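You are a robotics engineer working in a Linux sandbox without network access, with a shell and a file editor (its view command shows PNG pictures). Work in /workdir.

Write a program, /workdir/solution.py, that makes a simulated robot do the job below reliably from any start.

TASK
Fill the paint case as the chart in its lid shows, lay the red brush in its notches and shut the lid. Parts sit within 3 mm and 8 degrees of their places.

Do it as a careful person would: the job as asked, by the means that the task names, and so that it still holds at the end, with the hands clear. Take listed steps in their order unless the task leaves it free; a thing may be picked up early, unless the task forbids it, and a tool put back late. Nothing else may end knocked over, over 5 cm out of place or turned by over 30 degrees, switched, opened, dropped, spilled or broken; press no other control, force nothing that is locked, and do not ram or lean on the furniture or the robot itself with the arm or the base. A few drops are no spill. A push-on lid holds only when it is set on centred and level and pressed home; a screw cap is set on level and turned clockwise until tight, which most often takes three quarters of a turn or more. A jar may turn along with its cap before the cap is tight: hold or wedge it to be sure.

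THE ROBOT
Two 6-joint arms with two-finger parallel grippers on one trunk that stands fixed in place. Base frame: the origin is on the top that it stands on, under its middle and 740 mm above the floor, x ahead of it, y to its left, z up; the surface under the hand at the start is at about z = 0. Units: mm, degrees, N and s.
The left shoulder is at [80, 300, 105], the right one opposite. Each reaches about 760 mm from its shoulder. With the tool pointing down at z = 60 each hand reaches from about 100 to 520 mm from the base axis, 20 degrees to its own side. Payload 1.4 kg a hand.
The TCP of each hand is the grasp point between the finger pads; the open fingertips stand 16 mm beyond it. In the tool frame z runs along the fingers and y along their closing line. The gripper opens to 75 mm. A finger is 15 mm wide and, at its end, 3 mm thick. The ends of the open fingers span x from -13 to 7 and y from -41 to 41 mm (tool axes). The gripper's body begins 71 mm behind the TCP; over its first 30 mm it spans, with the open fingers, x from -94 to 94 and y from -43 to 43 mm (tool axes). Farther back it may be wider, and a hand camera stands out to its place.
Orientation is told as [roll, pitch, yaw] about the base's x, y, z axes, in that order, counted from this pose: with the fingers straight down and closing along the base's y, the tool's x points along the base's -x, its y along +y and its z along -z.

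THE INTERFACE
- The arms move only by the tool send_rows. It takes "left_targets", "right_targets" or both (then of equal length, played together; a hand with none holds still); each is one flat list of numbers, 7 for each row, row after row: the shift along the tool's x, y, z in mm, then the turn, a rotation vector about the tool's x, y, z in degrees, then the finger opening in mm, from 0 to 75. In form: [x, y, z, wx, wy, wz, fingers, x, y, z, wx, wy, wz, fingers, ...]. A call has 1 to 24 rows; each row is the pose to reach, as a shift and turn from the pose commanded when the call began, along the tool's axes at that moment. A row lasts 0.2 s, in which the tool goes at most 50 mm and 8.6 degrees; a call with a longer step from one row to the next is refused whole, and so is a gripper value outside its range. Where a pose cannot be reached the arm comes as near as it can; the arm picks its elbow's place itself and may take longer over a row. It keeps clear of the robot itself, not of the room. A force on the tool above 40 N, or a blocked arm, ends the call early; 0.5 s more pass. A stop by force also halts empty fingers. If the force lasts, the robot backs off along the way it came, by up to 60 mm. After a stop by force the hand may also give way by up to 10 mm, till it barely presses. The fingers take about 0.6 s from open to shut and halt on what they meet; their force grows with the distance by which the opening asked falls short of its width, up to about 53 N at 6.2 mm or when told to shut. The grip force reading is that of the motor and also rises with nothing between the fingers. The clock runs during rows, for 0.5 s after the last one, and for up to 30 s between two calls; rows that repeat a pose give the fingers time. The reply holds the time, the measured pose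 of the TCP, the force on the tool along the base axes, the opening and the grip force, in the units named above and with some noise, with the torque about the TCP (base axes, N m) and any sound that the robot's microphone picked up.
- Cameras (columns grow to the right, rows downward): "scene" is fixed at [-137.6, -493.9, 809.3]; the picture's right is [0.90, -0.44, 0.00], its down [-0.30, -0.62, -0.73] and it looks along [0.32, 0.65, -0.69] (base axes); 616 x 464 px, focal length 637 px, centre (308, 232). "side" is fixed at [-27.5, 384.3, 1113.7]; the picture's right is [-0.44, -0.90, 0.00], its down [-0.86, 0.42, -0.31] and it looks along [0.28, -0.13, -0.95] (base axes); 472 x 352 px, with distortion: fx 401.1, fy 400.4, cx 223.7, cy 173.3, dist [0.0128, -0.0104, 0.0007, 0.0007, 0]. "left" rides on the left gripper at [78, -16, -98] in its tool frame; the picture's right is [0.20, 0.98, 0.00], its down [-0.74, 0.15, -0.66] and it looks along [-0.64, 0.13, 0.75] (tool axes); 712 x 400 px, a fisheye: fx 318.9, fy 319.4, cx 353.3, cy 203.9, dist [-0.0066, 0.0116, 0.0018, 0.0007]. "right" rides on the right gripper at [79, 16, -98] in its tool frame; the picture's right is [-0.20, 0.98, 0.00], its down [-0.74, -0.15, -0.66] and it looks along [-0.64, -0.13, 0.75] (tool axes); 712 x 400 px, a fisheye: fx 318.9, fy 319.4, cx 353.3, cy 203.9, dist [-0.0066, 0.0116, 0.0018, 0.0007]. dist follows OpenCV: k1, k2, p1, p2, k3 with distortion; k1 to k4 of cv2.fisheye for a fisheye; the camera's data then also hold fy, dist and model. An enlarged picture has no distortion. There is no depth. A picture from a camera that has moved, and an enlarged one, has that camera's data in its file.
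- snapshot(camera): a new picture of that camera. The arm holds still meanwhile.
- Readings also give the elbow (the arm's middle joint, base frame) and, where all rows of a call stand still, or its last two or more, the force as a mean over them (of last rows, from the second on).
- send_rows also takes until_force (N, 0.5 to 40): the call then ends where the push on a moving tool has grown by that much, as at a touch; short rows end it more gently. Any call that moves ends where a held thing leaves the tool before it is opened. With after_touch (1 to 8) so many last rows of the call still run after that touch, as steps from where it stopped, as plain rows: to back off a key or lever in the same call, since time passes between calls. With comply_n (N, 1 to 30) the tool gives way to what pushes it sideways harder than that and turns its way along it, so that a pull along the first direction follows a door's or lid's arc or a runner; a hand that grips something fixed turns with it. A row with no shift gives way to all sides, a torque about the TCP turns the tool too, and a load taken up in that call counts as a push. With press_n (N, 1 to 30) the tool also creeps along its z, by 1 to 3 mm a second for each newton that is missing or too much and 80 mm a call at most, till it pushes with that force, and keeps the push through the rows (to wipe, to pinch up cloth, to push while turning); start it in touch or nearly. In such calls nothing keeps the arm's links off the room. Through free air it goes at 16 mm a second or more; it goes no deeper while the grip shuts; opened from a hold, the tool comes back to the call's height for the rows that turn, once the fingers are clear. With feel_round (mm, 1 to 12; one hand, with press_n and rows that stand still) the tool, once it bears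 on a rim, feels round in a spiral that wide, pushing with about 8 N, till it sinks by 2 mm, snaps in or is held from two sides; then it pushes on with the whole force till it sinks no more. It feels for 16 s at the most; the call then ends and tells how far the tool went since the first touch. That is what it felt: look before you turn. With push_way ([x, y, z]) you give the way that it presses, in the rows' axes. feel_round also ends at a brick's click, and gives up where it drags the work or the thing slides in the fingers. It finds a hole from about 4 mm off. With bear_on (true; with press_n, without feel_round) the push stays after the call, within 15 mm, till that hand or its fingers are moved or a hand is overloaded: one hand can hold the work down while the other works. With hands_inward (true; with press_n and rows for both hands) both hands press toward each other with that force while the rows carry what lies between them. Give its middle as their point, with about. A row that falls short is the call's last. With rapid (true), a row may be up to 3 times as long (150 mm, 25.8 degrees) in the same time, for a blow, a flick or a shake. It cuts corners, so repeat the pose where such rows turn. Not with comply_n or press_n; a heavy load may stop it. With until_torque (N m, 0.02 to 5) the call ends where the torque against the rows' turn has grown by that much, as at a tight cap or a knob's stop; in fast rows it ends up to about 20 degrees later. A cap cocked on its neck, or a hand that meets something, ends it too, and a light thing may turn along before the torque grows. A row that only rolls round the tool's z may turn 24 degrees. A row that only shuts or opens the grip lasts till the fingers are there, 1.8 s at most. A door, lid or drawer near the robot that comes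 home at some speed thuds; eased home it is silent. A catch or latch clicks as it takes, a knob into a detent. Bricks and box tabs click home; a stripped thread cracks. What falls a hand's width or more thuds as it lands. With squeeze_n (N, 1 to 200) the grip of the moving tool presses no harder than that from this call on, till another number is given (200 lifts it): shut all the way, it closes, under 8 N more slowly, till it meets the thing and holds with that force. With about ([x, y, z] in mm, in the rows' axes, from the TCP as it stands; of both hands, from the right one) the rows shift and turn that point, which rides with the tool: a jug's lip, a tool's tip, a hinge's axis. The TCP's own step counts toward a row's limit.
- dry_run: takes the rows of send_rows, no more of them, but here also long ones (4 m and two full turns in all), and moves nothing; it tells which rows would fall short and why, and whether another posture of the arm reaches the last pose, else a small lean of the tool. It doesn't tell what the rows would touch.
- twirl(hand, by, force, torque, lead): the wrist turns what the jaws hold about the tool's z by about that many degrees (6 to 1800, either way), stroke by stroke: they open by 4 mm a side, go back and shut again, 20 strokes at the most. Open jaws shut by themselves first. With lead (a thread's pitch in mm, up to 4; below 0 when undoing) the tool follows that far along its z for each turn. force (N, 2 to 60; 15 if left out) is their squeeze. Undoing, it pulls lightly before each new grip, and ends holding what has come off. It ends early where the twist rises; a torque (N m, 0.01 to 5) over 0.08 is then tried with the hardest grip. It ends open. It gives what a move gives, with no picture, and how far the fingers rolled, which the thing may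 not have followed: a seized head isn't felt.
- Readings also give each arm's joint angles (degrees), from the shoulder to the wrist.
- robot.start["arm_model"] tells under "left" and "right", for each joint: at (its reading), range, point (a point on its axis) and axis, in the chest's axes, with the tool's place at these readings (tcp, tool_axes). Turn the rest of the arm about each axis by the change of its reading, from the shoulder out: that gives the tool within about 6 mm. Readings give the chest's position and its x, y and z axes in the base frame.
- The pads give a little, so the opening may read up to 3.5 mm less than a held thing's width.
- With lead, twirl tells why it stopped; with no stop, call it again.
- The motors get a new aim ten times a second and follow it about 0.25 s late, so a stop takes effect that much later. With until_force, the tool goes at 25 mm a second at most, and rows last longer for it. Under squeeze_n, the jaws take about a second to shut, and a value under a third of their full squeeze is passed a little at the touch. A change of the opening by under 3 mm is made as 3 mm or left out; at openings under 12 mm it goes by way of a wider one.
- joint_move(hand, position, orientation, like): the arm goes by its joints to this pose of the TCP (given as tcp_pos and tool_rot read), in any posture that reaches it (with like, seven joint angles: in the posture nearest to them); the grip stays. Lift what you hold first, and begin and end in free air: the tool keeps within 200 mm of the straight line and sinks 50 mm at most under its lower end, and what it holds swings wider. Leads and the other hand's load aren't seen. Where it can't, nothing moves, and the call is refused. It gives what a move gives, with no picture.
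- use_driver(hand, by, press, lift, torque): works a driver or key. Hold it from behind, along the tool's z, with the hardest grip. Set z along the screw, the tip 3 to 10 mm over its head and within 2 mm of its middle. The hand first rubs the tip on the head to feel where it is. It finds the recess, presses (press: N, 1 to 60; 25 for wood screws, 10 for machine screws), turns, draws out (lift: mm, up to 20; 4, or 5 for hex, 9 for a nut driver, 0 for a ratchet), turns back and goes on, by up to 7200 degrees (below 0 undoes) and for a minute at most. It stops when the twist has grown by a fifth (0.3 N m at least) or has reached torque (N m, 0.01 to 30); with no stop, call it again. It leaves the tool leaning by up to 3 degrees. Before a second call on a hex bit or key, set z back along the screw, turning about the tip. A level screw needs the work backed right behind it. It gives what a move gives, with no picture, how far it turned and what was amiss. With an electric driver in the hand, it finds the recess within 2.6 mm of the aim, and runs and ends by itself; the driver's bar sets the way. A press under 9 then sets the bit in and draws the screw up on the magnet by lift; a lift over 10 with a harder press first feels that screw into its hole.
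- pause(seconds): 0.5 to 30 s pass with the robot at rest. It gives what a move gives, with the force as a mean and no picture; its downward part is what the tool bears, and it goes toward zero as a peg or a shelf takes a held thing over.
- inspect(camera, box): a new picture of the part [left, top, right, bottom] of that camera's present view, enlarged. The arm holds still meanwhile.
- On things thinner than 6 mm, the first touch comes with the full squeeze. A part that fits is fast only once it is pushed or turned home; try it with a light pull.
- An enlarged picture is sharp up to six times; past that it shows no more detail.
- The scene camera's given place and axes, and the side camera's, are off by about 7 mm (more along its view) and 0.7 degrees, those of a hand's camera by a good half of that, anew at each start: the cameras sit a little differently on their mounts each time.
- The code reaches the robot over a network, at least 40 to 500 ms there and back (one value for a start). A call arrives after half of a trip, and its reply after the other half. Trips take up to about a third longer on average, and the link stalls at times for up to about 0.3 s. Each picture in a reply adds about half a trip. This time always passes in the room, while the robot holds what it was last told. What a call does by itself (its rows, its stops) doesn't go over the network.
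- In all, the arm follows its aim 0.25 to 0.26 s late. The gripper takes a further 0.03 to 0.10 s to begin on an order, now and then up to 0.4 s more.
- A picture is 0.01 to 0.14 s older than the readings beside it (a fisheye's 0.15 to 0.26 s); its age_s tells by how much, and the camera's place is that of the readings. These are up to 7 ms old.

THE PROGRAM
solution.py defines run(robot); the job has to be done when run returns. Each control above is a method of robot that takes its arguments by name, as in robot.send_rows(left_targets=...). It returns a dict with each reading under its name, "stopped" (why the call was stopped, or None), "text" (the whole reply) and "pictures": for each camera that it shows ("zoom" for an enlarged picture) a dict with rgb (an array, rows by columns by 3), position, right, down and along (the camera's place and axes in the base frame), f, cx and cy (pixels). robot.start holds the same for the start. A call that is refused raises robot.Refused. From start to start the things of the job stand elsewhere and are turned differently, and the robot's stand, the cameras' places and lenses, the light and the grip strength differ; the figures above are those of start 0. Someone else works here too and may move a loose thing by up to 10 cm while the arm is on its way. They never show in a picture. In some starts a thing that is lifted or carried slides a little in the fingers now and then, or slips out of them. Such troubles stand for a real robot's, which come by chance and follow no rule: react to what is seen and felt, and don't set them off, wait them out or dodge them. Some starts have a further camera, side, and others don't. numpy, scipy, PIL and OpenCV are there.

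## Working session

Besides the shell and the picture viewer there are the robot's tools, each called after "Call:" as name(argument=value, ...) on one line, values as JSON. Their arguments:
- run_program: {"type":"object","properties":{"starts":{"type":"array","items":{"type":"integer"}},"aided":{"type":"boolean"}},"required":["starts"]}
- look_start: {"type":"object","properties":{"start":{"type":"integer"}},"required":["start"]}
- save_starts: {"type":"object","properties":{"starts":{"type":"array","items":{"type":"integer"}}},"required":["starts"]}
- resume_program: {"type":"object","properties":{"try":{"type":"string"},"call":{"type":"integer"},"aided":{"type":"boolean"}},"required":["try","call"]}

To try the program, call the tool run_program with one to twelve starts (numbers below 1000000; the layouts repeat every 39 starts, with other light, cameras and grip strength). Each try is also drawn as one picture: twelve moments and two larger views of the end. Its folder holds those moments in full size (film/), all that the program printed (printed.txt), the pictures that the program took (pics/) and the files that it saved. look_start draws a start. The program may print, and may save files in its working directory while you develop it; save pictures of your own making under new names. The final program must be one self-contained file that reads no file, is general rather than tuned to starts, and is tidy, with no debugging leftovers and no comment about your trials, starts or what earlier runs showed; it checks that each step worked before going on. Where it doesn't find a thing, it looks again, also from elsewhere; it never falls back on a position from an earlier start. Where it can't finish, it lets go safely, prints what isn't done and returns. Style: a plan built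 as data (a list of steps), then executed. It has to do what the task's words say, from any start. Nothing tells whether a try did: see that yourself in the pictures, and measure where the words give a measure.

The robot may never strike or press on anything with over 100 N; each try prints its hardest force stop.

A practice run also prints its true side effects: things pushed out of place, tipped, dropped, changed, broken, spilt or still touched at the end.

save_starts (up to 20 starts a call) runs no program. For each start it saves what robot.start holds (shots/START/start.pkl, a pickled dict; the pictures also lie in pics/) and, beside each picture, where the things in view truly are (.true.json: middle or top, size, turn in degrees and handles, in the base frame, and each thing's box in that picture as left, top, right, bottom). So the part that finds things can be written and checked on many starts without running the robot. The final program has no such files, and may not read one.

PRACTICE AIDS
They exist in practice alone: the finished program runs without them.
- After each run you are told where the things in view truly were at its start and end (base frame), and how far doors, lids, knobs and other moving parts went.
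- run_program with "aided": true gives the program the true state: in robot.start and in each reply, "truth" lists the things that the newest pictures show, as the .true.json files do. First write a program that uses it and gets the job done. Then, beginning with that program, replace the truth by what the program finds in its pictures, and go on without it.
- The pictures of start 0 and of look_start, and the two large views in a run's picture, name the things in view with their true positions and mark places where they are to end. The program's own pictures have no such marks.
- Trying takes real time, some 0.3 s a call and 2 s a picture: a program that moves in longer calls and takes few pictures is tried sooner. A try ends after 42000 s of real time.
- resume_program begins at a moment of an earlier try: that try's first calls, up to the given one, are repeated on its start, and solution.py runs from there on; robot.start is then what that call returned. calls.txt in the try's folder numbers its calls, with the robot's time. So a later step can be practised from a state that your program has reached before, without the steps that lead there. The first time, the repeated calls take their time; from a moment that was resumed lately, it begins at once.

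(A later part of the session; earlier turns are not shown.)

```bash
cd /workdir; cat src/47_find.py src/50_arm.py src/52_parts.py
```

```text
# ---------------------------------------------------------------------------
# Finding things in a picture
# ---------------------------------------------------------------------------

NEAR_STAGES = [moves(15, 3, 4, 2), moves(2, 1, 1, 1)]
FINE_STAGES = [moves(4, 4, 3, 3), moves(3, 1, 2, 1)]
ON_TABLE = (9, 9, 4, 3, 3, 6)
TABLE_SHADE, RIM_SHADE, PAINT_SHEEN, PAPER = 0.72, 1.0, 0.06, (1.02, 0.92, 0.86)
CLOSE = 4.0


def reaches(picture, pose, slack):
    """Ever shorter search lengths (pixels) for a thing whose guess may be slack mm off."""
    first = max(3.0, slack * picture.sharpness(pose[:3, 3]))
    return (*np.geomspace(first, 2, 2 + int(2.2 * np.log(first / 2))), 2)


def level_frames(points, yaws=(0,)):
    return frame(rot(2, np.asarray(yaws, float))[None], np.asarray(points)[:, None]).reshape(-1, 4, 4)


def peaks(poses, values, least, apart, most):
    """The best poses that score at least so much and lie well apart."""
    values, best = values.copy(), []
    while len(best) < most and len(values) and values.max() >= least:
        best.append(poses[values.argmax()])
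        values[norm(poses[:, :2, 3] - best[-1][:2, 3]) < apart] = -np.inf
    return best


def scored(score, poses):
    return np.concatenate([score(poses[k:k + 3000]) for k in range(0, len(poses), 3000)] + [[]])


def fit_case(picture, guess, filled, lid, slack=3.0):
    """The case's fit near a guess, or None if the picture does not bear it out."""
    fit = fit_edges(picture, guess, lambda eye: case_edges(filled, lid, eye), reaches(picture, guess, slack), [9] * 6)
    if fit.share < 0.62 or fit.found < 70 or tilt_of(fit.pose) > 9 or abs(fit.pose[2, 3]) > 30:
        return None
    solids = CASE_SOLID + lid_blocks(HERE, lid) + seated_blocks(filled, 1.0)
    return fit if match(picture, fit.pose[None], tray_marks(filled), solids, 0.15)[0] > 0.45 else None


def find_case(picture, guesses, stages, filled, lid):
    """Search for the case from a set of level guesses."""
    thing, solids = tray_marks(filled), CASE_SOLID + lid_blocks(HERE, lid)[:1]

    def score(poses):
        return likeness(picture, poses, thing, solids)[0]

    if len(guesses) > 300:
        guesses = guesses[np.argsort(scored(lambda poses: likeness(picture, poses, thing[::5])[0], guesses))[-300:]]
    fits = [fit_case(picture, pose, filled, lid, 5.0) for pose in seek(score, guesses, stages, 4)]
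    return max(filter(None, fits), key=lambda fit: fit.found * fit.share, default=None)


def fit_pan(picture, guess, slack=3.0, spread=ON_TABLE):
    """A pan's fit near a guess, or None. White paint shows no edge, so it is also tried without."""
    for painted, least in ((True, 0.62), (False, 0.7)):
        fit = fit_edges(picture, guess, partial(pan_edges, painted=painted), reaches(picture, guess, slack), spread)
        if fit.share > least and fit.found > 22:
            return fit
    return None


def find_pans(picture, places):
    """Fits of the pans that stand upright on the table at any of these places."""
    def score(poses):
        return match(picture, poses, PAN_MARKS, PAN_SOLID)

    places = places[picture.shows(picture.pixels(places), 0) & (picture.sharpness(places) > 0.42)]
    poses = level_frames(places)
    poses = poses[scored(lambda some: match(picture, some, BLOB_CORE), poses) > 0.5]
    poses = poses[scored(lambda some: match(picture, some, BLOB_RING), poses) > 0.45]
    poses = level_frames(poses[:, :3, 3], range(0, 180, 20))
    fits = []
    for pose in peaks(poses, scored(score, poses), 0.42, 26, 24):
        pose = seek(score, pose, [moves(3, 1.5, 12, 4)])[0]
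        in_view = picture.shows(picture.pixels(apply(pose, loop(12, 18, PAN[2], 4)))).mean() > 0.7
        fit = fit_pan(picture, pose, 4.0) if in_view and score(pose[None])[0] > 0.52 else None
        if fit and score(fit.pose[None])[0] > 0.55:
            fits.append(fit)
    return fits


def find_lodged_pan(picture, case, seat):
    """The frame, in the case's, of a pan in or on the rim of a well, or None."""
    def edges(guess, painted):
        def above_tray(eye):
            rows = pan_edges(eye, painted)
            return rows[apply(guess, rows[:, :3])[:, 2] > TRAY_Z + 3]
        return above_tray

    leans = [(0, 0, 0, 0, 0, 0), (0, 0, 5, 0, 0, 0)] + [v for s in (1, -1) for v in (
        (0, 0, 2.5, 8 * s, 0, 0), (0, 0, 2.5, 0, 12 * s, 0))]
    for painted in (True, False):
        fits = [fit_edges(picture, case @ guess, edges(guess, painted), reaches(picture, case @ guess, 1.5),
                          (2, 2, 2, 3, 3, 3)) for guess in seat @ from_vector(leans)]
        best = max(fits, key=lambda fit: fit.share + 0.08 * (fit is fits[0]))
        if best.share > 0.6 and best.found > 15:
            return inv(case) @ best.pose
    return None


def sits(pan, seat):
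    off = inv(seat) @ pan
    return norm(off[:2, 3]) < 2.5 and off[2, 3] < 1.9 and tilt_of(off) < 4.5


def fit_brush(picture, guess, slack=4.0, spread=(9, 9, 2, 0.1, 1, 6)):
    fit = fit_edges(picture, guess, brush_edges, reaches(picture, guess, slack), spread)
    return fit if fit.share > 0.7 and fit.found > 25 else None


def find_brush(picture, heights):
    """The fit of a brush that lies level at one of these heights, or None."""
    def score(poses):
        return match(picture, poses, BRUSH_MARKS, least=0.8)

    red = np.argwhere((picture.kinds[RED] > 0.7) & (picture.hidden == 0))[:, ::-1]
    fits = []
    for z in heights if len(red) else ():
        places = picture.on_plane(red, z)
        places = np.unique(np.round(places[picture.sharpness(places) > 0.42] / (5, 5, 0.5)) * (5, 5, 0.5), axis=0)
        poses = level_frames(places, range(0, 360, 6)) @ shift((BRUSH_HALF - FERRULE_X) / 2)
        for pose in peaks(poses, scored(score, poses), 0.45, 60, 2):
            fit = fit_brush(picture, seek(score, pose, [moves(5, 1, 4, 1)])[0])
            if fit:
                fits.append((score(fit.pose[None])[0] + fit.share, fit))
    rating, fit = max(fits, key=lambda rated: rated[0], default=(0, None))
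    return fit if rating > 1.45 else None


def find_shut_case(picture, guess):
    """The fit of the case with its lid down, or None."""
    guess = seek(lambda poses: likeness(picture, poses, SHUT_MARKS)[0], guess, [moves(40, 4, 9, 3), moves(3, 1, 2, 1)])[0]
    fit = fit_edges(picture, guess, shut_edges, reaches(picture, guess, 6), (9, 9, 2, 1, 1, 5))
    covered = match(picture, fit.pose[None], SHUT_MARKS[SHUT_MARKS[:, 3] == WOOD], least=0.3)[0] > 0.7
    return fit if covered and fit.share > 0.65 and fit.found > 30 and tilt_of(fit.pose) < 3 else None


def colour_at(picture, points, least=0.5):
    """The median colour at those of the points that the picture shows, if enough of them."""
    pixels = picture.pixels(points)
    shown = picture.shows(pixels)
    return np.median(picture.sample(pixels[shown]), 0) if shown.mean() >= least else None


def pan_colour(picture, pose):
    """The paint's colour as it would be on white paper, judged by the pan's white rim or else by the table round it."""
    paint = colour_at(picture, apply(pose, grid(np.linspace(-6, 6, 5), np.linspace(-11, 11, 7), (PAN[2],))))
    if picture.sharpness(pose[:3, 3]) > CLOSE:
        rim = picture.pixels(apply(pose, loop(11.2, 17.2, PAINT_Z[0], 1)))
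        rim = picture.sample(rim[picture.shows(rim)])
        return None if paint is None or len(rim) < 40 else paint / np.percentile(rim[:, 1], 70) * RIM_SHADE - PAINT_SHEEN
    pixels = picture.pixels(apply(level(pose), np.vstack([loop(12 + d, 18 + d, 0, 5) for d in (10, 18)])))
    pixels = pixels[picture.shows(pixels) & (picture.sample(pixels, picture.kinds[GREEN]) > 0.7)]
    if paint is None or len(pixels) < 8:
        return None
    return paint / np.percentile(picture.sample(pixels)[:, 1], 65) * TABLE_SHADE - PAINT_SHEEN


def swatch_colour(picture, case, k):
    """A swatch's colour against that of the paper beside it."""
    swatch = lid_frame(case, LID_OPEN) @ shift(*SWATCHES[k])
    if unit(picture.eye(swatch))[2] > -0.4:
        return None
    ink = colour_at(picture, apply(swatch, grid(np.linspace(-7, 7, 5), np.linspace(-11, 11, 7), (0,))), 0.7)
    paper = colour_at(picture, apply(swatch, grid((-17.5, 17.5), np.linspace(-12, 12, 7), (0,))))
    if ink is None or paper is None or abs(tints(paper)[0]) > 0.2 or paper[1] < 50:
        return None
    return ink / paper * PAPER


# ---------------------------------------------------------------------------
# Driving one arm
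# ---------------------------------------------------------------------------

class Setback(Exception):
    """A step did not go as planned; it may be tried again after a fresh look."""


RIGHT_MOUNT = from_vector([78.5, 16.2, -97.8, -29.5, -36.28, 96.85])
MOUNT = {"right": RIGHT_MOUNT, "left": np.diag([1, -1, 1, 1.0]) @ RIGHT_MOUNT @ np.diag([-1, 1, 1, 1.0])}
OPEN = 75.0


def finger_hulls(opening):
    """Convex pieces of the gripper, in the tool frame."""
    hulls = [np.array([(x, s * (opening / 2 + y), z) for z, front, back, thick in pair
                       for x in (front, back) for y in (0, thick)])
             for s in (1, -1) for pair in zip(FINGER, FINGER[1:])]
    return hulls + [grid((-96, 15), (-62, 62), (-56, -75))]


class Arm:
    """Poses given to and taken from an arm are true ones: the readings, corrected by learned joint offsets."""

    OFFSET_SPREAD = np.array([0.3, 0.8, 0.8, 2.0, 2.0, 2.0])

    def __init__(self, robot, side):
        self.robot, self.side = robot, side
        self.gain, self.mount, self.mount_known = np.ones(3, np.float32), MOUNT[side], False
        self.offsets, self.offset_covariance = np.zeros(6), np.diag(self.OFFSET_SPREAD ** 2)
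        self.take_readings(robot.start)
        self.sent, self.opening = self.read, min(self.width, OPEN)
        self.load, self.at_lid = None, None
        self.lens = self.adopt(robot.start["pictures"][side])

    def take_readings(self, reply):
        roll, pitch, yaw = reply[self.side + "_tool_rot"]
        self.read = frame(rot(2, yaw) @ rot(1, pitch) @ rot(0, roll) @ TOOL_DOWN, reply[self.side + "_tcp_pos"])
        self.width = reply[self.side + "_width"]

    def offset(self, tools, offsets):
        return links_of(self.side, joints_of(self.side, tools) + offsets)[3]

    @property
    def tool(self):
        return self.offset(self.read, self.offsets)

    @property
    def aim(self):
        return self.offset(self.sent, self.offsets)

    def shadow(self):
        """The strip of table under the arm."""
        base = arm_base(self.side)
        x, y = self.tool[:2, 3] - base[:2]
        return block(flat(*base[:2], np.degrees(np.arctan2(y, x))), (-90, -70, 0), (np.hypot(x, y), 70, 1))

    def hide_load(self, picture, pad):
        picture.hide(apply(inv(self.mount), self.load.part.block(self.load.held, pad).corners()), 1)

    def load_balls(self):
        return None if self.load is None else self.load.balls()

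    def balls(self, tool=None):
        return arm_balls(self.side, joints_of(self.side, self.tool if tool is None else tool), self.width,
                         self.load_balls())

    def move(self, tools=None, opening=None, pace=1.0, rest=1, **options):
        """Pass through the tool frames; pace 1 is 10 mm or 2 degrees a row. opening may be given for each frame."""
        opening = np.clip(self.opening if opening is None else opening, 0, OPEN)
        rows, openings = [self.sent], np.atleast_1d(opening)
        if tools is not None:
            corners = np.concatenate([[self.sent], self.offset(np.reshape(tools, (-1, 4, 4)), -self.offsets)])
            legs = to_vector(inv(corners[:-1]) @ corners[1:])
            times = np.r_[0, np.cumsum(np.maximum(norm(legs[:, :3]) / 10, norm(legs[:, 3:]) / 2) / pace + 1e-6)]
            places = np.interp(np.linspace(0, times[-1], int(times[-1]) + 2)[1:], times, np.arange(len(times)))
            leg = np.minimum(places.astype(int), len(legs) - 1)
            rows = list(corners[leg] @ from_vector(legs[leg] * (places - leg)[:, None]))
            openings = np.interp(places, np.arange(1, len(times)), np.broadcast_to(opening, len(legs)))
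        self.play(rows + rows[-1:] * rest, np.r_[openings, [openings[-1]] * rest], **options)

    def play(self, rows, openings, **options):
        """Send poses, in the arm's own reckoning, one to a row."""
        for first in range(0, len(rows), 24):
            part, self.opening = np.array(rows[first:first + 24]), openings[first:first + 24][-1]
            targets = np.column_stack([to_vector(inv(self.sent) @ part), openings[first:first + 24]])
            reply = self.robot.send_rows(**{self.side + "_targets": targets.ravel().tolist()}, **options)
            self.take_readings(reply)
            astray = norm(self.read[:3, 3] - part[-1, :3, 3]) > 25
            self.sent = self.read if reply["stopped"] or astray else part[-1]
            if reply["stopped"] or astray:
                raise Setback(reply["stopped"] or f"the {self.side} arm fell short of its aim")
            if self.load and self.width < self.load.width - 4:
                raise Setback(f"the {self.load.part.NAME} left the {self.side} hand")

    def settle(self, tool, way=(0, 0, -6.0)):
        """Arrive along the way with every joint turning, so that play and friction are taken up alike each time."""
        end = joints_of(self.side, tool)
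        lead = joints_of(self.side, shift(*np.negative(way)) @ tool) - end
        lead = np.where(np.abs(lead) < 0.02, 1, np.sign(lead)) * np.maximum(np.abs(lead), (0.8, 0.6, 0.6, 1.1, 1.1, 1.1))
        start = links_of(self.side, end + lead)[3]
        count = int(max(norm(start[:3, 3] - self.aim[:3, 3]) / 15, norm(to_vector(inv(self.aim) @ start)[3:]) / 4)) + 1
        tools = [*between(self.aim, start, np.arange(1, count + 1) / count),
                 *links_of(self.side, end + np.outer((1, 0.65, 0.3, 0, 0), lead))[3]]
        self.play(list(self.offset(np.array(tools), -self.offsets)), np.full(len(tools), self.opening))

    def follow(self, tools, openings, stride):
        """Go along tool frames, so many at a time, making up for how far the arm has sagged or trailed so far."""
        for first in range(0, len(tools), stride):
            lag = np.clip(self.aim[:3, 3] - self.tool[:3, 3], -12, 12)
            self.move(shift(*lag) @ np.array(tools[first:first + stride]), openings[first:first + stride], pace=0.7)

    def lower(self, point, height, up):
        """Sink, by the readings, till a point in the tool's frame is down at a height along up."""
        for _ in range(3):
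            left = apply(self.tool, point) @ up - height
            if left < 0.7:
                break
            self.move(shift(*-min(left, 8.0) * up) @ self.aim, pace=0.3)

    def look(self, at=None, half_width=200):
        """An enlarged picture from the hand's camera round a point, with the fingers marked as hidden."""
        self.lens.pose = self.tool @ self.mount
        middle = self.lens.centre if at is None else self.lens.pixels(np.array([at]))[0]
        half = np.minimum(half_width, self.lens.size / 2)
        middle = np.clip(middle, half, self.lens.size - half)
        box = np.round(np.r_[middle - half, middle + half]).astype(int).tolist()
        return self.adopt(self.robot.inspect(camera=self.side, box=box)["pictures"]["zoom"])

    def glance(self):
        return self.adopt(self.robot.snapshot(camera=self.side)["pictures"][self.side])

    def adopt(self, data):
        picture = Picture(data, self.gain, 1.0 + 0.6 * np.sqrt(self.offset_covariance[3:5, 3:5].trace() / 2))
        self.gain = picture.gain
        if not self.mount_known:
            self.find_mount(picture)
        picture.pose = self.tool @ self.mount
        for hull in finger_hulls(self.width):
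            picture.hide(apply(inv(self.mount), hull), picture.focal[0] * (0.002 if self.mount_known else 0.04))
        return picture

    def find_mount(self, picture):
        """Find where the camera really sits on the hand from how it sees the open fingers."""
        if self.width < 55:
            return
        picture.pose = MOUNT[self.side]
        reaches = np.array((14, 9, 6, 4, 3, 2, 2)) * max(1, picture.focal[0] / 450)
        fits = [fit_edges(picture, shift(*picture.pose[:3, :3] @ seed), lambda eye: finger_edges(self.width), reaches,
                          (4, 4, 4, 0.4, 0.4, 0.4), HERE) for seed in grid((-3, 3), (0,), (-5, 5))]
        best = max(fits, key=lambda fit: fit.found)
        if best.share > 0.78 and best.shown > 60:
            self.mount, self.mount_known = inv(best.pose) @ picture.pose, True

    def learn_level(self, picture, fit, height=0.0):
        """Refine the joint offsets from a thing that lies flat at a known height; moves picture and fit along."""
        in_tool = inv(self.tool) @ fit.pose

        def faults(offsets):
            pose = self.offset(self.read, offsets) @ in_tool
            return np.stack([pose[..., 2, 3] - height, -np.degrees(pose[..., 2, 1]), np.degrees(pose[..., 2, 0])], -1)

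        fault = faults(self.offsets)
        slopes = (faults(self.offsets + 0.1 * np.eye(6)) - fault).T / 0.1
        covariance = self.offset_covariance + np.diag((0.06 * self.OFFSET_SPREAD) ** 2)
        noise = 9 * fit.covariance[2:5, 2:5] + np.diag([0.6, 0.25, 0.25]) ** 2
        spread = slopes @ covariance @ slopes.T + noise
        if fault @ np.linalg.solve(spread, fault) < 60:
            gain = covariance @ slopes.T @ np.linalg.inv(spread)
            self.offsets = self.offsets - gain @ fault
            self.offset_covariance = covariance - gain @ slopes @ covariance
            picture.pose, fit.pose = self.tool @ self.mount, self.tool @ in_tool


# ---------------------------------------------------------------------------
# The parts that are moved
# ---------------------------------------------------------------------------

def colour_gap(a, b, shade=0.28):
    """How unlike two colours are, in standard deviations; shade may dim either by a share, and gloss may pale it."""
    a, b = np.broadcast_arrays(np.maximum(a, 0) + 0.1, np.maximum(b, 0) + 0.1)
    middle = np.sqrt(a * b)
    causes = np.stack([(1 - 0.1 / middle) * np.asarray(shade)[..., None], 0.055 / middle], -1)
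    spread = causes @ np.swapaxes(causes, -1, -2) + np.eye(3) * (0.035 + 0.008 / middle[..., None]) ** 2
    d = np.log(a / b)[..., None]
    return np.sqrt((d * np.linalg.solve(spread, d)).sum((-1, -2)))


def best_colour(readings):
    """The median of (sharpness, colour) readings, in which the sharp ones count most."""
    weights, colours = np.array([sharpness ** 2 for sharpness, _ in readings]), np.array([c for _, c in readings])
    return colours[np.argmin(norm(colours[:, None] - colours) @ weights)]


@dataclass
class Grip:
    """The tool's frame in a part's frame, the width between the pads, and how much such a grip is liked."""
    tool: np.ndarray
    width: float
    liking: float


def grip_frame(heading, pitch, lowest):
    """A tool frame with the pads' ends over the origin and the fingers' lowest corner at a height."""
    r = rot(2, heading) @ rot(1, pitch) @ TOOL_DOWN
    corners = np.array([(TIP_FRONT, 0, TIP_Z), (TIP_BACK, 0, TIP_Z), (-13, 0, 6)]) @ r.T
    x, y, _ = r @ (-1, 0, 12)
    return frame(r, (-x, -y, lowest - corners[:, 2].min()))


PITCHES = (-60, -50, -40, -30, -20, -10, 0, 10, 20, 30, 40)


@dataclass(eq=False)
class Pan:
    """pose is None while a hand holds it; doubt tells how far off it may be."""
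    pose: np.ndarray
    doubt: float
    readings: list = field(default_factory=list)

    NAME, SQUEEZE = "pan", 30
    BALLS = balls(grid((-12, 0, 12), (-18, 0, 18), (0, 15)), 0)
    block, fit = staticmethod(pan_block), staticmethod(fit_pan)

    @property
    def colour(self):
        return best_colour(self.readings)

    @property
    def seen_closely(self):
        return any(sharpness > CLOSE for sharpness, _ in self.readings)

    def grips(self):
        lowest = 7.0 if self.pose[2, 3] < 1.5 else 8.5
        return [Grip(grip_frame(90 * k, pitch, lowest), PAN[1 - k % 2], -2.0 * (k % 2) - 0.06 * abs(pitch + 5))
                for k in range(4) for pitch in PITCHES]

    def locate(self, picture):
        guess = seek(lambda poses: likeness(picture, poses, PAN_MARKS, PAN_SOLID)[0], self.pose,
                     [moves(9, 3, 10, 5), moves(2, 1, 4, 2)])[0] if self.pose[2, 3] < 1.5 else self.pose
        return fit_pan(picture, guess, 2.5, (5, 5, 5, 4, 4, 4))


@dataclass(eq=False)
class Brush:
    """Its x runs from the middle toward the bristles."""
    pose: np.ndarray
    doubt: float

    NAME, SQUEEZE = "brush", 20
    BALLS = balls(line((-74, 0, 0), (74, 0, 0), 12), BRUSH_RADIUS)
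    block, fit = staticmethod(brush_block), staticmethod(fit_brush)

    def grips(self):
        lowest = -min(5.5, self.pose[2, 3] - 1.3)
        return [Grip(shift(x) @ grip_frame(heading, pitch, lowest), 2 * BRUSH_RADIUS, -0.06 * abs(pitch) - 0.1 * abs(x))
                for heading in (0, 180) for pitch in PITCHES for x in (-15, 0, 15)]

    def locate(self, picture):
        guess = seek(lambda poses: likeness(picture, poses, BRUSH_MARKS)[0], self.pose,
                     [moves(10, 2, 6, 2), moves(2, 1, 1, 1)])[0]
        return fit_brush(picture, guess, 2.5)


@dataclass
class Load:
    """A part in a hand; held is its frame in the tool's."""
    part: object
    held: np.ndarray
    width: float

    def balls(self):
        return np.column_stack([apply(self.held, self.part.BALLS[:, :3]), self.part.BALLS[:, 3]])
```

```bash
cd /workdir; cat src/55_scene.py src/60_job.py
```

```text
# ---------------------------------------------------------------------------
# What is known of the things
# ---------------------------------------------------------------------------

ALIKE = 3.6


class Scene:
    """The things on the table, kept up to date from each wide picture."""

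    def __init__(self, trodden):
        self.table, self.trodden = Table(), trodden
        self.case, self.case_doubt, self.lid, self.seen_shut = None, np.inf, LID_OPEN, False
        self.swatches = [[] for _ in WELLS]
        self.pans, self.filled = [], []
        self.brush, self.rest, self.brush_laid = None, None, False

    def lid_blocks(self):
        return [] if self.case is None else lid_blocks(self.case, self.lid)

    def low_blocks(self, without=None):
        boxes = [part.block(part.pose) for part in self.pans + [self.brush] if part and part is not without
                 and part.pose is not None]
        if self.case is not None:
            boxes += case_blocks(self.case) + notch_blocks(self.case)
            boxes += [pan_block(self.case @ shift(*WELLS[k], FLOOR_Z)) for k in self.filled]
        return boxes + ([] if self.rest is None else rest_blocks(self.rest))

    def obstacles(self, without=None):
        """Till the case is found, its lid may stand anywhere."""
        lid = self.lid_blocks() or [block(HERE, (170, -900, 0), (900, 900, 175))]
        return self.low_blocks(without) + lid + [self.table]

    def complete(self):
        return self.brush and len(self.assignment()) + len(self.filled) == len(WELLS)

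    def take_in(self, picture, arm=None):
        """Bring everything up to date from a wide picture. Gives the case's fit in it, or None."""
        case = self.track_case(picture, arm)
        self.track_pans(picture, arm)
        self.track_brush(picture)
        self.table.add(picture, self.lid_blocks())
        self.update_table()
        return case

    def update_table(self):
        lid = [] if self.case is None else lid_blocks(self.case, LID_OPEN)[:1]
        self.table.update(self.low_blocks() + lid + self.trodden + FOOT_PLATES)

    def track_case(self, picture, arm):
        """Find the case in a picture, near where it was if that is known. Gives the fit or None."""
        if self.case is None:
            self.table.add(picture, [])
            places = Table.CELLS[::2, ::2][cv2.erode(np.uint8(~self.table.bare), disc(11))[::2, ::2] > 0]
            places = places[picture.shows(picture.pixels(places)) & (picture.sharpness(places) > 0.42)]
            places = places[(norm(places - (350, 0, 0)) < 420) & (places[:, 0] > 130)]
            guesses = level_frames(places, range(0, 360, 6))
            fit = find_case(picture, guesses, FINE_STAGES, self.filled, self.lid) if len(places) else None
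        elif self.lid == 0:
            fit = find_shut_case(picture, self.case)
            self.seen_shut |= fit is not None
            return fit
        else:
            fit = self.refind_case(picture)
        if fit is None:
            return None
        if arm:
            arm.learn_level(picture, fit)
        doubt = picture.doubt(fit.pose[:3, 3])
        if self.case is None or doubt < self.case_doubt + 8 or norm(fit.pose[:2, 3] - self.case[:2, 3]) > 1.5 * doubt:
            self.place_case(fit.pose, doubt)
        for k, readings in enumerate(self.swatches if self.lid == LID_OPEN else []):
            colour = swatch_colour(picture, fit.pose, k)
            if colour is not None:
                readings.append((picture.sharpness(fit.pose[:3, 3]), colour))
        return fit

    def place_case(self, pose, doubt):
        """Parts that lie in the case go along with it."""
        case = level(pose)
        for part in self.pans + [self.brush] if self.case is not None else []:
            if part and part.pose is not None and (np.abs(apply(inv(self.case), part.pose[:3, 3])[:2]) < CASE_HALF).all():
                part.pose = case @ inv(self.case) @ part.pose
        self.case, self.case_doubt = case, doubt

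    def lose(self, part, pose):
        """Forget a part that has fallen at this pose, so that it is looked for."""
        self.pans = [pan for pan in self.pans if pan is not part]
        self.brush = None if part is self.brush else self.brush
        self.table.unseen[norm(Table.CELLS[..., :2] - pose[:2, 3]) < 90] = 1.0

    def refind_case(self, picture):
        tray = apply(self.case, grid(np.linspace(-110, 110, 7), (-60, -14, 42), (TRAY_Z,)))
        if (picture.shows(picture.pixels(tray)) & in_sight(tray, picture.pose[:3, 3], self.lid_blocks())).sum() < 4:
            return None
        near = find_case(picture, self.case[None], NEAR_STAGES, self.filled, self.lid)
        if near and near.share > 0.78:
            return near
        far = find_case(picture, self.case @ moves(120, 7, 30, 5), FINE_STAGES, self.filled, self.lid)
        return max(filter(None, (near, far)), key=lambda fit: fit.found * fit.share, default=None)

    def track_pans(self, picture, arm):
        """Merge the pans in a picture with the known ones; forget those in whose place it shows bare table."""
        places = Table.CELLS[40:-20, 30:-30].reshape(-1, 3)
        if self.case is not None:
            places = places[case_blocks(self.case)[0].distance(places) > 8]
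        sightings = []
        for fit in find_pans(picture, places):
            colour, doubt = pan_colour(picture, fit.pose), picture.doubt(fit.pose[:3, 3])
            if colour is not None and doubt < 45:
                sightings.append(Pan(level(fit.pose), doubt, [(picture.sharpness(fit.pose[:3, 3]), colour)]))
        lying = [pan for pan in self.pans if pan.pose is not None]
        costs = np.array([[norm(new.pose[:2, 3] - old.pose[:2, 3]) / (12 + new.doubt + old.doubt)
                           + colour_gap(new.colour, old.colour) / 5 for old in lying] for new in sightings])
        costs = np.minimum(costs.reshape(len(sightings), len(lying)), 1.4)
        pairs = [(sightings[i], lying[j]) for i, j in zip(*linear_sum_assignment(costs)) if costs[i, j] < 1.4]
        for new, old in pairs:
            old.readings += new.readings
            if new.doubt < old.doubt + 3:
                old.pose, old.doubt = new.pose, new.doubt
        met = [pan for pair in pairs for pan in pair]
        self.pans = [pan for pan in self.pans if pan in met or pan not in lying or not self.gone(picture, pan)]
        self.pans += [pan for pan in sightings if pan not in met]

    @staticmethod
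    def gone(picture, part):
        """Whether the picture shows bare table all over where a part should be."""
        place = part.pose[:3, 3] * (1, 1, 0)
        reach = 1 + picture.doubt(place) / 2
        pixels = picture.pixels(place + grid((-reach, 0, reach), (-reach, 0, reach), (8,)))
        return (picture.sharpness(place) > 0.6 and picture.shows(pixels, 12).all()
                and picture.sample(pixels, picture.kinds[GREEN]).mean() > 0.85)

    def track_brush(self, picture):
        if self.brush_laid or self.brush and self.brush.pose is None:
            return
        fit = find_brush(picture, (REST_Z,) if self.brush is None and self.rest is None else (REST_Z, BRUSH_RADIUS))
        if fit is None:
            if self.brush and self.gone(picture, self.brush):
                self.brush = None
            return
        place, known = fit.pose[:3, 3], self.brush
        doubt = picture.doubt(place)
        if known is None or doubt < known.doubt + 3 or norm(place[:2] - known.pose[:2, 3]) > 15 + 2 * doubt:
            on_rest = place[2] > (REST_Z + BRUSH_RADIUS) / 2
            self.brush = known or Brush(fit.pose, doubt)
            self.brush.pose, self.brush.doubt = level(fit.pose, REST_Z if on_rest else BRUSH_RADIUS), doubt
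            self.rest = level(fit.pose) if on_rest else self.rest

    def assignment(self):
        """For each empty well whose colour has been found, the pan."""
        wells = [k for k, readings in enumerate(self.swatches) if readings and k not in self.filled]
        if not wells or not self.pans:
            return {}
        chart = np.array([best_colour(self.swatches[k]) for k in wells])
        shade = np.array([0.15 if pan.seen_closely else 0.28 for pan in self.pans])
        costs = np.minimum(colour_gap(chart[:, None], np.array([pan.colour for pan in self.pans]), shade), ALIKE)
        return {wells[i]: self.pans[j] for i, j in zip(*linear_sum_assignment(costs ** 2)) if costs[i, j] < ALIKE}

    def hiding_places(self):
        """Points on the table where something may still lie unseen, each with how likely that is."""
        weight = self.table.unseen * ~self.table.under(self.low_blocks() + FOOT_PLATES, 10)
        weight = cv2.erode(weight, disc(2))[::4, ::4]
        places = Table.CELLS[::4, ::4] + (0, 0, 8)
        middle = (330, 0, 0) if self.case is None else self.case[:3, 3]
        weight = weight * ramp(norm(places - middle), 620, 380)
        weight *= ramp(np.minimum(*(norm(places - arm_base(side)) for side in SIDE)), 760, 640)
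        weight *= np.where(self.table.at(self.table.to_edge, places) > 0, 1.0, 0.15)
        return places[weight > 0.01], weight[weight > 0.01]


# ---------------------------------------------------------------------------
# Getting about and looking round
# ---------------------------------------------------------------------------

def other(side):
    return "right" if side == "left" else "left"


class Moved(Setback):
    """Something is not where it was, and the plan for it has to be made anew."""

    def __init__(self, what):
        super().__init__(f"{what} was not where it had been")


class Awkward(Setback):
    """A part is held in a way that does not serve, and has to be put down and taken anew."""


def shifted(before, after, period=360):
    return norm(before[:2, 3] - after[:2, 3]) > 16 or abs(wrap(yaw_of(before) - yaw_of(after), period)) > 9


class Rig:
    """The two arms and the cameras in the scene."""

    def __init__(self, robot):
        self.robot, self.rng = robot, np.random.default_rng(0)
        self.arms = {side: Arm(robot, side) for side in SIDE}
        self.scene = Scene([arm.shadow() for arm in self.arms.values()] + [block(HERE, (-50, -50, 0), (50, 50, 1))])
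        self.fixed = {name: Picture(data) for name, data in robot.start["pictures"].items() if name not in SIDE}

    def space(self, arm, opening, without=None, other_at=None, loaded=True):
        """The room for an arm; other_at is a tool frame at which to imagine the other arm."""
        mate = self.arms[other(arm.side)]
        return Space(arm.side, self.scene.obstacles(without), opening, arm.load_balls() if loaded else None,
                     mate.balls(other_at))

    def travel(self, arm, goal, opening=None, wary=False):
        """Go to a tool frame by a clear way. If wary, stop short of it to see that the case has stayed put."""
        opening = arm.opening if opening is None else opening
        way = self.space(arm, arm.width if arm.load else max(opening, arm.opening)).way(arm.aim, goal, self.rng)
        if way is None:
            raise Setback(f"no clear way for the {arm.side} arm")
        pace = 2.0 if arm.load else 3.5
        far = np.flatnonzero(norm(way[:, :3, 3] - goal[:3, 3]) > 90)
        if wary and len(far) > 3:
            arm.move(way[:far[-1] + 1], opening, pace)
            case, way = self.scene.case, way[far[-1] + 1:]
            self.glance(arm)
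            if shifted(case, self.scene.case):
                raise Moved("the case")
        arm.move(way, opening, pace)

    def berth(self, arm):
        """A place near its own base where an arm is out of the way."""
        space = Space(arm.side, self.scene.obstacles(), OPEN)
        out = SIDE[arm.side]
        tools = space.tools([(bearing * out, radius, z, 0, pitch, 0) for bearing in (30, 10, -10, -30)
                             for radius in (190, 240) for z, pitch in ((130, -10), (205, -25))])
        return tools[np.argmax(np.minimum(space.gaps(tools), 20) - 0.1 * np.arange(len(tools)))]

    def park(self, arm):
        berth = self.berth(arm)
        if norm(arm.aim[:3, 3] - berth[:3, 3]) > 10 or norm(to_vector(inv(arm.aim) @ berth)[3:]) > 5:
            self.travel(arm, berth)

    def hide_robot(self, picture, looking=None):
        for arm in self.arms.values():
            centres, radii = arm.balls()
            count = sum(map(len, LINK_BALLS[:2])) if arm is looking else len(radii)
            picture.hide_balls(centres[:count], np.maximum(radii[:count], 9))
        for post in POSTS:
            centres = line(post.a, post.b, 20)
            picture.hide_balls(centres, np.full(len(centres), post.radius))
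        return picture

    def glance(self, arm):
        """Take in a wide picture from a hand's camera."""
        picture = self.hide_robot(arm.glance(), arm)
        if arm.load:
            arm.hide_load(picture, 6.0)
        return picture, self.scene.take_in(picture, arm)

    def zoom_fixed(self, name, middle, reach):
        """Take in a fixed camera's enlarged picture of a square on the table, if that is in its view."""
        lens = self.fixed[name]
        pixels = lens.pixels(middle + grid((-reach, reach), (-reach, reach), (0, 30)))
        low, high = np.clip(pixels.min(0), 0, lens.size), np.clip(pixels.max(0), 0, lens.size)
        if (high - low).min() > 25 and np.abs(pixels).max() < 5000:
            zoom = self.robot.inspect(camera=name, box=np.r_[low, high].astype(int).tolist())["pictures"]["zoom"]
            self.scene.take_in(self.hide_robot(Picture(zoom, lens.gain)))

    def scan_fixed(self):
        """Go over the table with the fixed cameras wherever something may still be hiding."""
        for name, lens in self.fixed.items():
            picture = self.hide_robot(Picture(self.robot.snapshot(camera=name)["pictures"][name], lens.gain))
            self.scene.take_in(picture)
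            tiles = list(grid((20, 290, 540), (-420, -140, 140, 420), (0,)))
            while tiles and not self.scene.complete():
                places, weights = self.scene.hiding_places()
                weights = weights * picture.shows(picture.pixels(places)) * (self.scene.table.at(
                    self.scene.table.to_edge, places) > 0) * in_sight(places, picture.pose[:3, 3], self.scene.lid_blocks())
                gains = [weights @ (np.abs(places - tile)[:, :2].max(1) < 150) for tile in tiles]
                if max(gains) < 1.0:
                    break
                self.zoom_fixed(name, tiles.pop(int(np.argmax(gains))), 175)

    def view(self, places, weights, normal=(0, 0, 1), least=0.5):
        """Move a hand to where its camera sees most of the places, and take that in. False if there is no such view."""
        if len(places) > 350:
            chosen = self.rng.choice(len(places), 350, p=weights / weights.sum())
            places, weights = places[chosen], np.full(350, weights.sum() / 350)
        offers = []
        for arm in (arm for arm in self.arms.values() if not arm.load and arm.at_lid is None):
            space = self.space(arm, OPEN)
            options = self.rng.uniform((-130, 130, 70, -118, -60, -40), (130, 620, 330, 118, 15, 40), (4000, 6))
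            options = options[joint_room(joints_of(arm.side, space.tools(options))) > 6]
            cameras = space.tools(options) @ arm.mount
            way = cameras[:, None, :3, 3] - places
            worth = (arm.lens.shows(arm.lens.project(apply(inv(cameras), places)), 30) * ramp(norm(way), 640, 330)
                     * ramp((unit(way) * normal).sum(-1), 0.2, 0.6)
                     * in_sight(places, cameras[:, None, :3, 3], self.scene.lid_blocks()[:1])) @ weights
            rating = worth / (1 + space.length(options, space.coordinates(arm.aim)) / 2500)
            best = np.argsort(-rating)[:200]
            best = best[(space.gaps(space.tools(options[best])) > 18) & (worth[best] > least)]
            offers += [(rating[k], arm, space, space.tools(options[k])) for k in best[:3]]
        for _, arm, space, tool in sorted(offers, key=lambda offer: -offer[0]):
            way = space.way(arm.aim, tool, self.rng)
            if way is not None:
                arm.move(way, OPEN, pace=3.5)
                self.glance(arm)
                return True
        return False

    def look_again(self, found):
        """Search afresh for something that is not where it was."""
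        self.scene.table.unseen = np.maximum(self.scene.table.unseen, 0.15)
        self.scan_fixed()
        for _ in range(8):
            if found() or not self.view(*self.scene.hiding_places()):
                break
```

```bash
cd /workdir; cat src/62_carry.py
```

```text
# ---------------------------------------------------------------------------
# Choosing how to move a part
# ---------------------------------------------------------------------------

GAPE, STANDOFF = 16.0, (60.0, 35.0)


@dataclass
class Move:
    rating: float
    arm: Arm
    grip: Grip
    goal: np.ndarray


def rate_stops(space, tools):
    """How well a hand can come down to each tool frame, by its clearance and its joints' room; -inf if not at all."""
    stops = np.array([shift(z=z) @ tools for z in (0.0, 7.0, STANDOFF[-1])])
    room = joint_room(joints_of(space.side, stops)).min(0)
    ratings = np.full(len(tools), -np.inf)
    worth = np.flatnonzero(room > 4)
    if len(worth):
        down, low, high = space.gaps(stops[:, worth]).reshape(3, -1)
        gap = np.minimum(low, high)
        reach = norm(tools[worth, :2, 3] - arm_base(space.side)[:2])
        rating = np.minimum(gap, 9) + 0.4 * np.minimum(room[worth], 14) - 0.008 * reach - 2 * np.maximum(4 - gap, 0)
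        ratings[worth] = np.where((down > 0.3) & (gap > 1.5), rating, -np.inf)
    return ratings


def release_opening(width):
    """Between two seated pans the fingers have little room."""
    return width + (7.0 if width == PAN[0] else 12.0)


def free_arms(rig):
    """Each arm that may pick something up, with where the other one will be meanwhile."""
    for arm in rig.arms.values():
        mate = rig.arms[other(arm.side)]
        if arm.at_lid is None:
            yield arm, rig.berth(mate) if mate.at_lid is None else mate.at_lid


def ways_to_pick(rig, part):
    """For each free arm: the other arm's place, and the rated grips by which it can take the part, best first."""
    grips = part.grips()
    for arm, other_at in free_arms(rig):
        rated = []
        for width in {grip.width for grip in grips}:
            some = [grip for grip in grips if grip.width == width]
            ratings = rate_stops(rig.space(arm, width + GAPE, part, other_at, False), part.pose @ [g.tool for g in some])
            rated += [(rating + grip.liking, grip) for rating, grip in zip(ratings, some) if rating > -np.inf]
        yield arm, other_at, sorted(rated, key=lambda pair: -pair[0])


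def ways_to_move(rig, part, goals, most_grips=99):
    """The ways in which one hand can bring a part to one of the goals, best first."""
    found = []
    for arm, other_at, rated in ways_to_pick(rig, part):
        for rating, grip in rated[:most_grips]:
            ratings = rate_stops(rig.space(arm, release_opening(grip.width), part, other_at, False), goals @ grip.tool)
            found += [Move(rating + more, arm, grip, goal) for more, goal in zip(ratings, goals) if more > -np.inf]
    return sorted(found, key=lambda move: -move.rating)


def free_spots(rig, part, count):
    """Level frames on bare table, well away from everything, the nearer ones to the part first."""
    scene = rig.scene
    places = np.column_stack([rig.rng.uniform((90, -450), (520, 450), (700, 2)), np.zeros(700)])
    size = part.block(HERE).half[:2].max()
    gaps = [o.distance(places) for o in scene.low_blocks(part) + FOOT_PLATES]
    gaps += [o.distance(places) - 50 for o in POSTS + [scene.table]] + [scene.table.at(scene.table.to_edge, places) - 40]
    gaps += [o.distance(places + (0, 0, z)) - 45 for o in lid_blocks(scene.case, LID_OPEN) for z in (0, 150)]
    places = places[(np.min(gaps, 0) > size + 22) & scene.table.at(scene.table.bare, places)]
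    middle = (part.pose[:3, 3] + (280, 0, 0)) / 2
    places = places[np.argsort(norm(places - middle) * rig.rng.uniform(0.4, 1, len(places)))[:count]]
    height = BRUSH_RADIUS if isinstance(part, Brush) else 0.0
    return frame(rot(2, rig.rng.uniform(0, 360, len(places))), places + (0, 0, height))


def ways_to_set_aside(rig, part):
    spots = free_spots(rig, part, 12)
    return ways_to_move(rig, part, (spots[:, None] @ frame(rot(2, np.arange(0, 360, 60)))).reshape(-1, 4, 4), 5)


def way_by_table(rig, part, goals):
    """A move to a free spot from which one more move brings the part to a goal, or None."""
    found, tried, lying = [], [], part.pose
    for move in ways_to_set_aside(rig, part):
        if len(tried) < 14 and sum(norm(move.goal[:2, 3] - spot[:2, 3]) < 1 for spot in tried) < 3:
            tried.append(move.goal)
            part.pose = move.goal
            found += [(move.rating + 2 * onward.rating, move) for onward in ways_to_move(rig, part, goals)[:1]]
            part.pose = lying
            if len(found) > 3:
                break
    return max(found, key=lambda pair: pair[0], default=(0, None))[1]


# ---------------------------------------------------------------------------
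# Picking up and putting down
# ---------------------------------------------------------------------------

def raised(rig, arm, tool, opening, heights, without=None):
    """The tool frame lifted by the first of the heights that leaves it room."""
    tools = np.array([shift(z=z) @ tool for z in heights])
    room = np.minimum(rig.space(arm, opening, without).gaps(tools), 2 * joint_room(joints_of(arm.side, tools)))
    return tools[np.argmax(np.minimum(room, 10) - 0.01 * np.arange(len(tools)))]


def look_closely(rig, arm, part):
    """Measure a lying part from near by; gives its frame as this hand sees it."""
    picture = arm.look(apply(part.pose, (0, 0, 8)), 145 if isinstance(part, Pan) else 260)
    fit = part.locate(picture)
    if fit is None:
        rig.scene.lose(part, part.pose)
        raise Moved(f"the {part.NAME}")
    if isinstance(part, Pan):
        colour = pan_colour(picture, fit.pose)
        dbg('colour', np.array2string(colour, precision=2) if colour is not None else None, np.array2string(part.colour, precision=2), picture.sharpness(fit.pose[:3, 3]))  #D
        part.readings += [] if colour is None else [(picture.sharpness(fit.pose[:3, 3]), colour)]
        if part.pose[2, 3] < 1.5 and tilt_of(part.pose) < 1:
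            arm.learn_level(picture, fit)
    return fit.pose


def pick(rig, part, move, still_wanted=lambda: True):
    arm, grip, scene = move.arm, move.grip, rig.scene
    mate, opening = rig.arms[other(arm.side)], grip.width + GAPE
    if mate.at_lid is None:
        rig.park(mate)
    planned, case = part.pose, scene.case
    rig.travel(arm, raised(rig, arm, planned @ grip.tool, opening, STANDOFF), opening, wary=near_lid(scene, planned))
    rig.glance(arm)
    if part not in scene.pans + [scene.brush] or shifted(planned, part.pose, 180) or not still_wanted():
        raise Moved(f"the {part.NAME}")
    if shifted(case, scene.case):
        raise Moved("the case")
    if abs(wrap(yaw_of(part.pose) - yaw_of(planned))) > 90:
        if isinstance(part, Brush):
            raise Moved("the brush")
        part.pose = part.pose @ flat(0, 0, 180)
    if part.doubt > 10:
        part.pose = level(look_closely(rig, arm, part), part.pose[2, 3])
    arm.settle(shift(z=16) @ part.pose @ grip.tool)
    pose = look_closely(rig, arm, part)
    dbg('close', to_vector(inv(part.pose) @ pose), arm.offsets)  #D
    if not still_wanted():
        raise Setback("the pan is not of the colour that it seemed")
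    arm.settle(pose @ grip.tool @ inv(arm.tool) @ arm.aim, (0, 0, -9.0))
    arm.move(opening=0, squeeze_n=part.SQUEEZE)
    if abs(arm.width + 1 - grip.width) > 3:
        arm.move(opening=opening)
        raise Setback(f"the fingers did not close on the {part.NAME}")
    arm.load, part.pose = Load(part, inv(arm.tool) @ pose, arm.width), None
    arm.move(raised(rig, arm, arm.aim, arm.width, (33.0, 25.0)), pace=1.2)


def near_lid(scene, pose):
    return min(box.distance(pose[:3, 3] + (0, 0, 100)) for box in scene.lid_blocks()) < 170


def look_at_load(arm, measure=True):
    """A close picture with the held part marked as hidden in it, after finding anew how that sits in the fingers."""
    load = arm.load
    picture = arm.look(arm.tool[:3, 3], 190 if isinstance(load.part, Pan) else 260)
    if measure:
        load.held = inv(arm.tool) @ find_load(picture, arm.tool, load)
    arm.hide_load(picture, 0.7)
    return picture


def find_load(picture, tool, load):
    """The held part's frame; between the pads it can only slide along them and turn about the closing line."""
    closing = np.abs(load.held[1, :3]) > 0.7
    spread = np.r_[np.where(closing, 0.5, 3.0), np.where(closing, 6.0, 1.0)]
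    if isinstance(load.part, Brush):
        spread[3] = 0.1
    fits = []
    for slide in sorted(grid((0, -3, 3), (0,), (0, 3), (0,), (0, -10, 10), (0,)), key=norm):
        guess = tool @ shift(z=12) @ from_vector(slide) @ shift(z=-12) @ load.held
        fits += filter(None, [load.part.fit(picture, guess, 2.0, spread)])
        if fits and fits[-1].share > 0.85:
            break
    if not fits:
        raise Setback(f"the {load.part.NAME} is not seen in the hand")
    dbg('  load fits', len(fits), max('%.2f/%d' % (f.share, f.shown) for f in fits)) if len(fits) > 1 or fits[0].share < .85 else 0  #D
    return max(fits, key=lambda fit: fit.share * fit.found).pose


def let_go(rig, arm, opening):
    """Open the fingers and lift them clear."""
    load, arm.load = arm.load, None
    load.part.pose, load.part.doubt = arm.tool @ load.held, 6.0
    arm.move(opening=opening)
    arm.move([shift(z=12) @ arm.aim, raised(rig, arm, arm.aim, opening, (32.0, 24.0))], pace=0.8)


def set_down(rig, arm, goal):
    """Stand the held part on the table."""
    rig.travel(arm, raised(rig, arm, goal @ inv(arm.load.held), arm.width, (33.0, 25.0)))
    look_at_load(arm)
    part, held = arm.load.part, arm.load.held
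    arm.move(shift(z=5) @ goal @ inv(held), pace=0.8)
    arm.lower(held[:3, 3], goal[2, 3] - 1.0, np.array([0, 0, 1.0]))
    let_go(rig, arm, arm.width + GAPE)
    part.pose = level(part.pose, goal[2, 3])
    rig.glance(arm)


# ---------------------------------------------------------------------------
# Putting parts into the case
# ---------------------------------------------------------------------------

def measure_case(rig, arm, picture):
    """The case's frame as this hand sees it in a close picture."""
    scene = rig.scene
    fit = find_case(picture, scene.case[None], NEAR_STAGES, scene.filled, scene.lid)
    if fit is None:
        raise Moved("the case")
    arm.learn_level(picture, fit)
    scene.place_case(fit.pose, 4.0)
    return fit.pose


def approach(rig, arm, goals):
    """Bring the held part over the one of the goals (in the case's frame) that suits its grip, and give that goal."""
    scene, held = rig.scene, arm.load.held
    rig.park(rig.arms[other(arm.side)])
    ratings = rate_stops(rig.space(arm, arm.width + 3, loaded=False), shift(z=2) @ scene.case @ goals @ inv(held))
    if ratings.max() == -np.inf:
        raise Awkward(f"the {arm.load.part.NAME} cannot be put in as it is held")
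    goal, case = goals[ratings.argmax()], scene.case
    rig.travel(arm, raised(rig, arm, case @ goal @ inv(held), arm.width, (30.0, 24.0)), wary=True)
    rig.glance(arm)
    if shifted(case, scene.case):
        raise Moved("the case")
    return goal


class Seating:
    """A held pan on its way into a well, which leaves it only half a millimetre a side.

    The pan is tilted, its low corner dipped into the well and slid into the well's corner; then it can go down.
    gaps are from the low corner to the well's two walls, height is that corner's over the tray.
    """

    TILT, HOVER_GAP, DIP = (4.5, 6.0), 3.0, -1.6

    def __init__(self, rig, arm, well):
        self.rig, self.arm, self.mouth = rig, arm, shift(*WELLS[well], TRAY_Z)
        self.signs = np.where(apply(inv(rig.scene.case @ self.mouth), arm_base(arm.side))[:2] < 0, -1.0, 1.0)
        self.corner = np.r_[self.signs * PAN[:2] / 2, 0]
        self.measure()

    def measure(self, sunk=False):
        """A sunk pan's lower edges are hidden, so its place in the hand is then taken as it was."""
        arm = self.arm
        self.place = measure_case(self.rig, arm, look_at_load(arm, not sunk)) @ self.mouth
        self.pan = inv(self.place) @ arm.tool @ arm.load.held
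        low = apply(self.pan, self.corner)
        self.gaps, self.height = WELL_HALF - self.signs * low[:2], low[2]
        dbg('gaps', self.gaps, 'h %.1f' % low[2], 'pan', to_vector(self.pan), 'held', to_vector(arm.load.held)[:3], 'sunk' * sunk)  #D

    def posed(self, gaps, height, tilt=1.0):
        r = rot(1, self.TILT[1] * tilt * self.signs[0]) @ rot(0, -self.TILT[0] * tilt * self.signs[1])
        return frame(r, np.r_[self.signs * (np.array(WELL_HALF) - gaps), height]) @ shift(*-self.corner)

    def aim_for(self, pan):
        """The aim that moves the pan from where it was measured to this frame."""
        return self.place @ pan @ inv(self.place @ self.pan) @ self.arm.aim

    def hover(self):
        for n in range(7):
            wanted = self.posed(self.HOVER_GAP, 4.0 if self.height < 12 else 6.0)
            aim = between(self.arm.aim, self.aim_for(wanted), [1.0 if n < 2 else 0.7])[0]
            self.arm.settle(aim, self.place[:3, :3] @ np.r_[3 * self.signs, -6])
            self.measure()
            turn = to_vector(inv(wanted) @ self.pan)[3:]
            if (np.abs(self.gaps - self.HOVER_GAP).max() < 1.8 and 1 < self.height < 9
                    and abs(turn[2]) < 0.6 and norm(turn) < 1.8):
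                break

    def slide(self):
        """Whether the low corner got into the well's corner."""
        up = self.place[:3, 2]
        self.arm.lower(apply(self.arm.load.held, self.corner), self.place[:3, 3] @ up + self.DIP, up)
        step = np.r_[self.signs * (self.gaps + 2.0), 0]
        for _ in range(5):
            self.arm.move(shift(*self.place[:3, :3] @ step) @ self.arm.aim, pace=0.2)
            self.measure(sunk=True)
            if self.gaps.min() < -0.8:
                break
            if self.gaps.max() < 0.75 and self.height < -0.6:
                return True
            step = np.r_[self.signs * (self.gaps + 0.8) * (self.gaps > 0.6), np.clip(self.DIP - self.height, -2, 1)]
        return False

    def sink(self):
        """Whether the pan went down."""
        self.arm.move([self.aim_for(self.posed(self.gaps, -4.5, 0.8)), self.aim_for(self.posed(self.gaps + 1, -7, 0.1))],
                      pace=0.25)
        self.measure(sunk=True)
        return self.pan[2, 3] < -2.5 and np.abs(self.pan[:2, 3]).max() < 1.8


def seat_pan(rig, arm, well):
    if approach(rig, arm, well_goals(well))[0, 0] < 0:
        arm.load.held = arm.load.held @ flat(0, 0, 180)
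    for _ in range(4):
        seating = Seating(rig, arm, well)
        seating.hover()
        if seating.slide() and seating.sink():
            break
        arm.move(shift(z=14) @ arm.tool, pace=0.5)
    else:
        raise Awkward("the pan did not go into its well")
    part = arm.load.part
    let_go(rig, arm, release_opening(PAN[np.abs(arm.load.held[1, :2]).argmax()]))
    confirm_seat(rig, arm, part, well)


def confirm_seat(rig, arm, part, well):
    scene, seat = rig.scene, shift(*WELLS[well], FLOOR_Z)
    part.pose = scene.case @ seat
    picture = arm.look(part.pose[:3, 3], 190)
    scene.filled.append(well)
    try:
        case = measure_case(rig, arm, picture)
    finally:
        scene.filled.remove(well)
    pan = find_lodged_pan(picture, case, seat)
    dbg('lodged', None if pan is None else to_vector(inv(seat) @ pan))  #D
    if pan is not None and sits(pan, seat):
        scene.filled.append(well)
        scene.pans.remove(part)
    else:
        part.pose = part.pose if pan is None else scene.case @ pan
        raise Setback("the pan does not sit in its well")


def lay_in_notches(rig, arm):
    scene, brush = rig.scene, arm.load.part
    goal = approach(rig, arm, BRUSH_GOALS)
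    height = 14.0
    for _ in range(8):
        place = measure_case(rig, arm, look_at_load(arm)) @ goal
        off = inv(place) @ arm.tool @ arm.load.held
        ends = apply(off, [(-NOTCH_X, 0, 0), (NOTCH_X, 0, 0)])
        dbg('brush off', to_vector(off), 'held', to_vector(arm.load.held)[:3])  #D
        if abs(off[0, 3]) < 1.2 and np.abs(ends[:, 1]).max() < 1.5 and np.ptp(ends[:, 2]) < 2.5 and off[2, 3] < 11:
            break
        upright = frame(rot(0, np.degrees(np.arctan2(off[2, 1], off[2, 2]))), (0, 0, height))
        arm.settle(place @ upright @ inv(place @ off) @ arm.aim)
        height = 8.5
    arm.lower(arm.load.held[:3, 3], (place[:3, 3] + 0.5 * place[:3, 2]) @ place[:3, 2], place[:3, 2])
    let_go(rig, arm, release_opening(2 * BRUSH_RADIUS))
    brush.pose = scene.case @ goal
    picture = arm.look(brush.pose[:3, 3], 260)
    fit = brush.locate(picture)
    if fit is None:
        raise Setback("the brush is not seen in its notches")
    picture.hide(apply(inv(picture.pose), brush_block(fit.pose, 1.0).corners()))
    laid = inv(measure_case(rig, arm, picture)) @ fit.pose
    brush.pose = scene.case @ level(laid, max(laid[2, 3], LAID_Z))
    x, y, z = (inv(goal) @ laid)[:3, 3]
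    dbg('laid', to_vector(inv(goal) @ laid))  #D
    scene.brush_laid = abs(x) < 2.3 and abs(y) < 2.3 and z < 4 and abs(yaw_of(laid)) < 3
```

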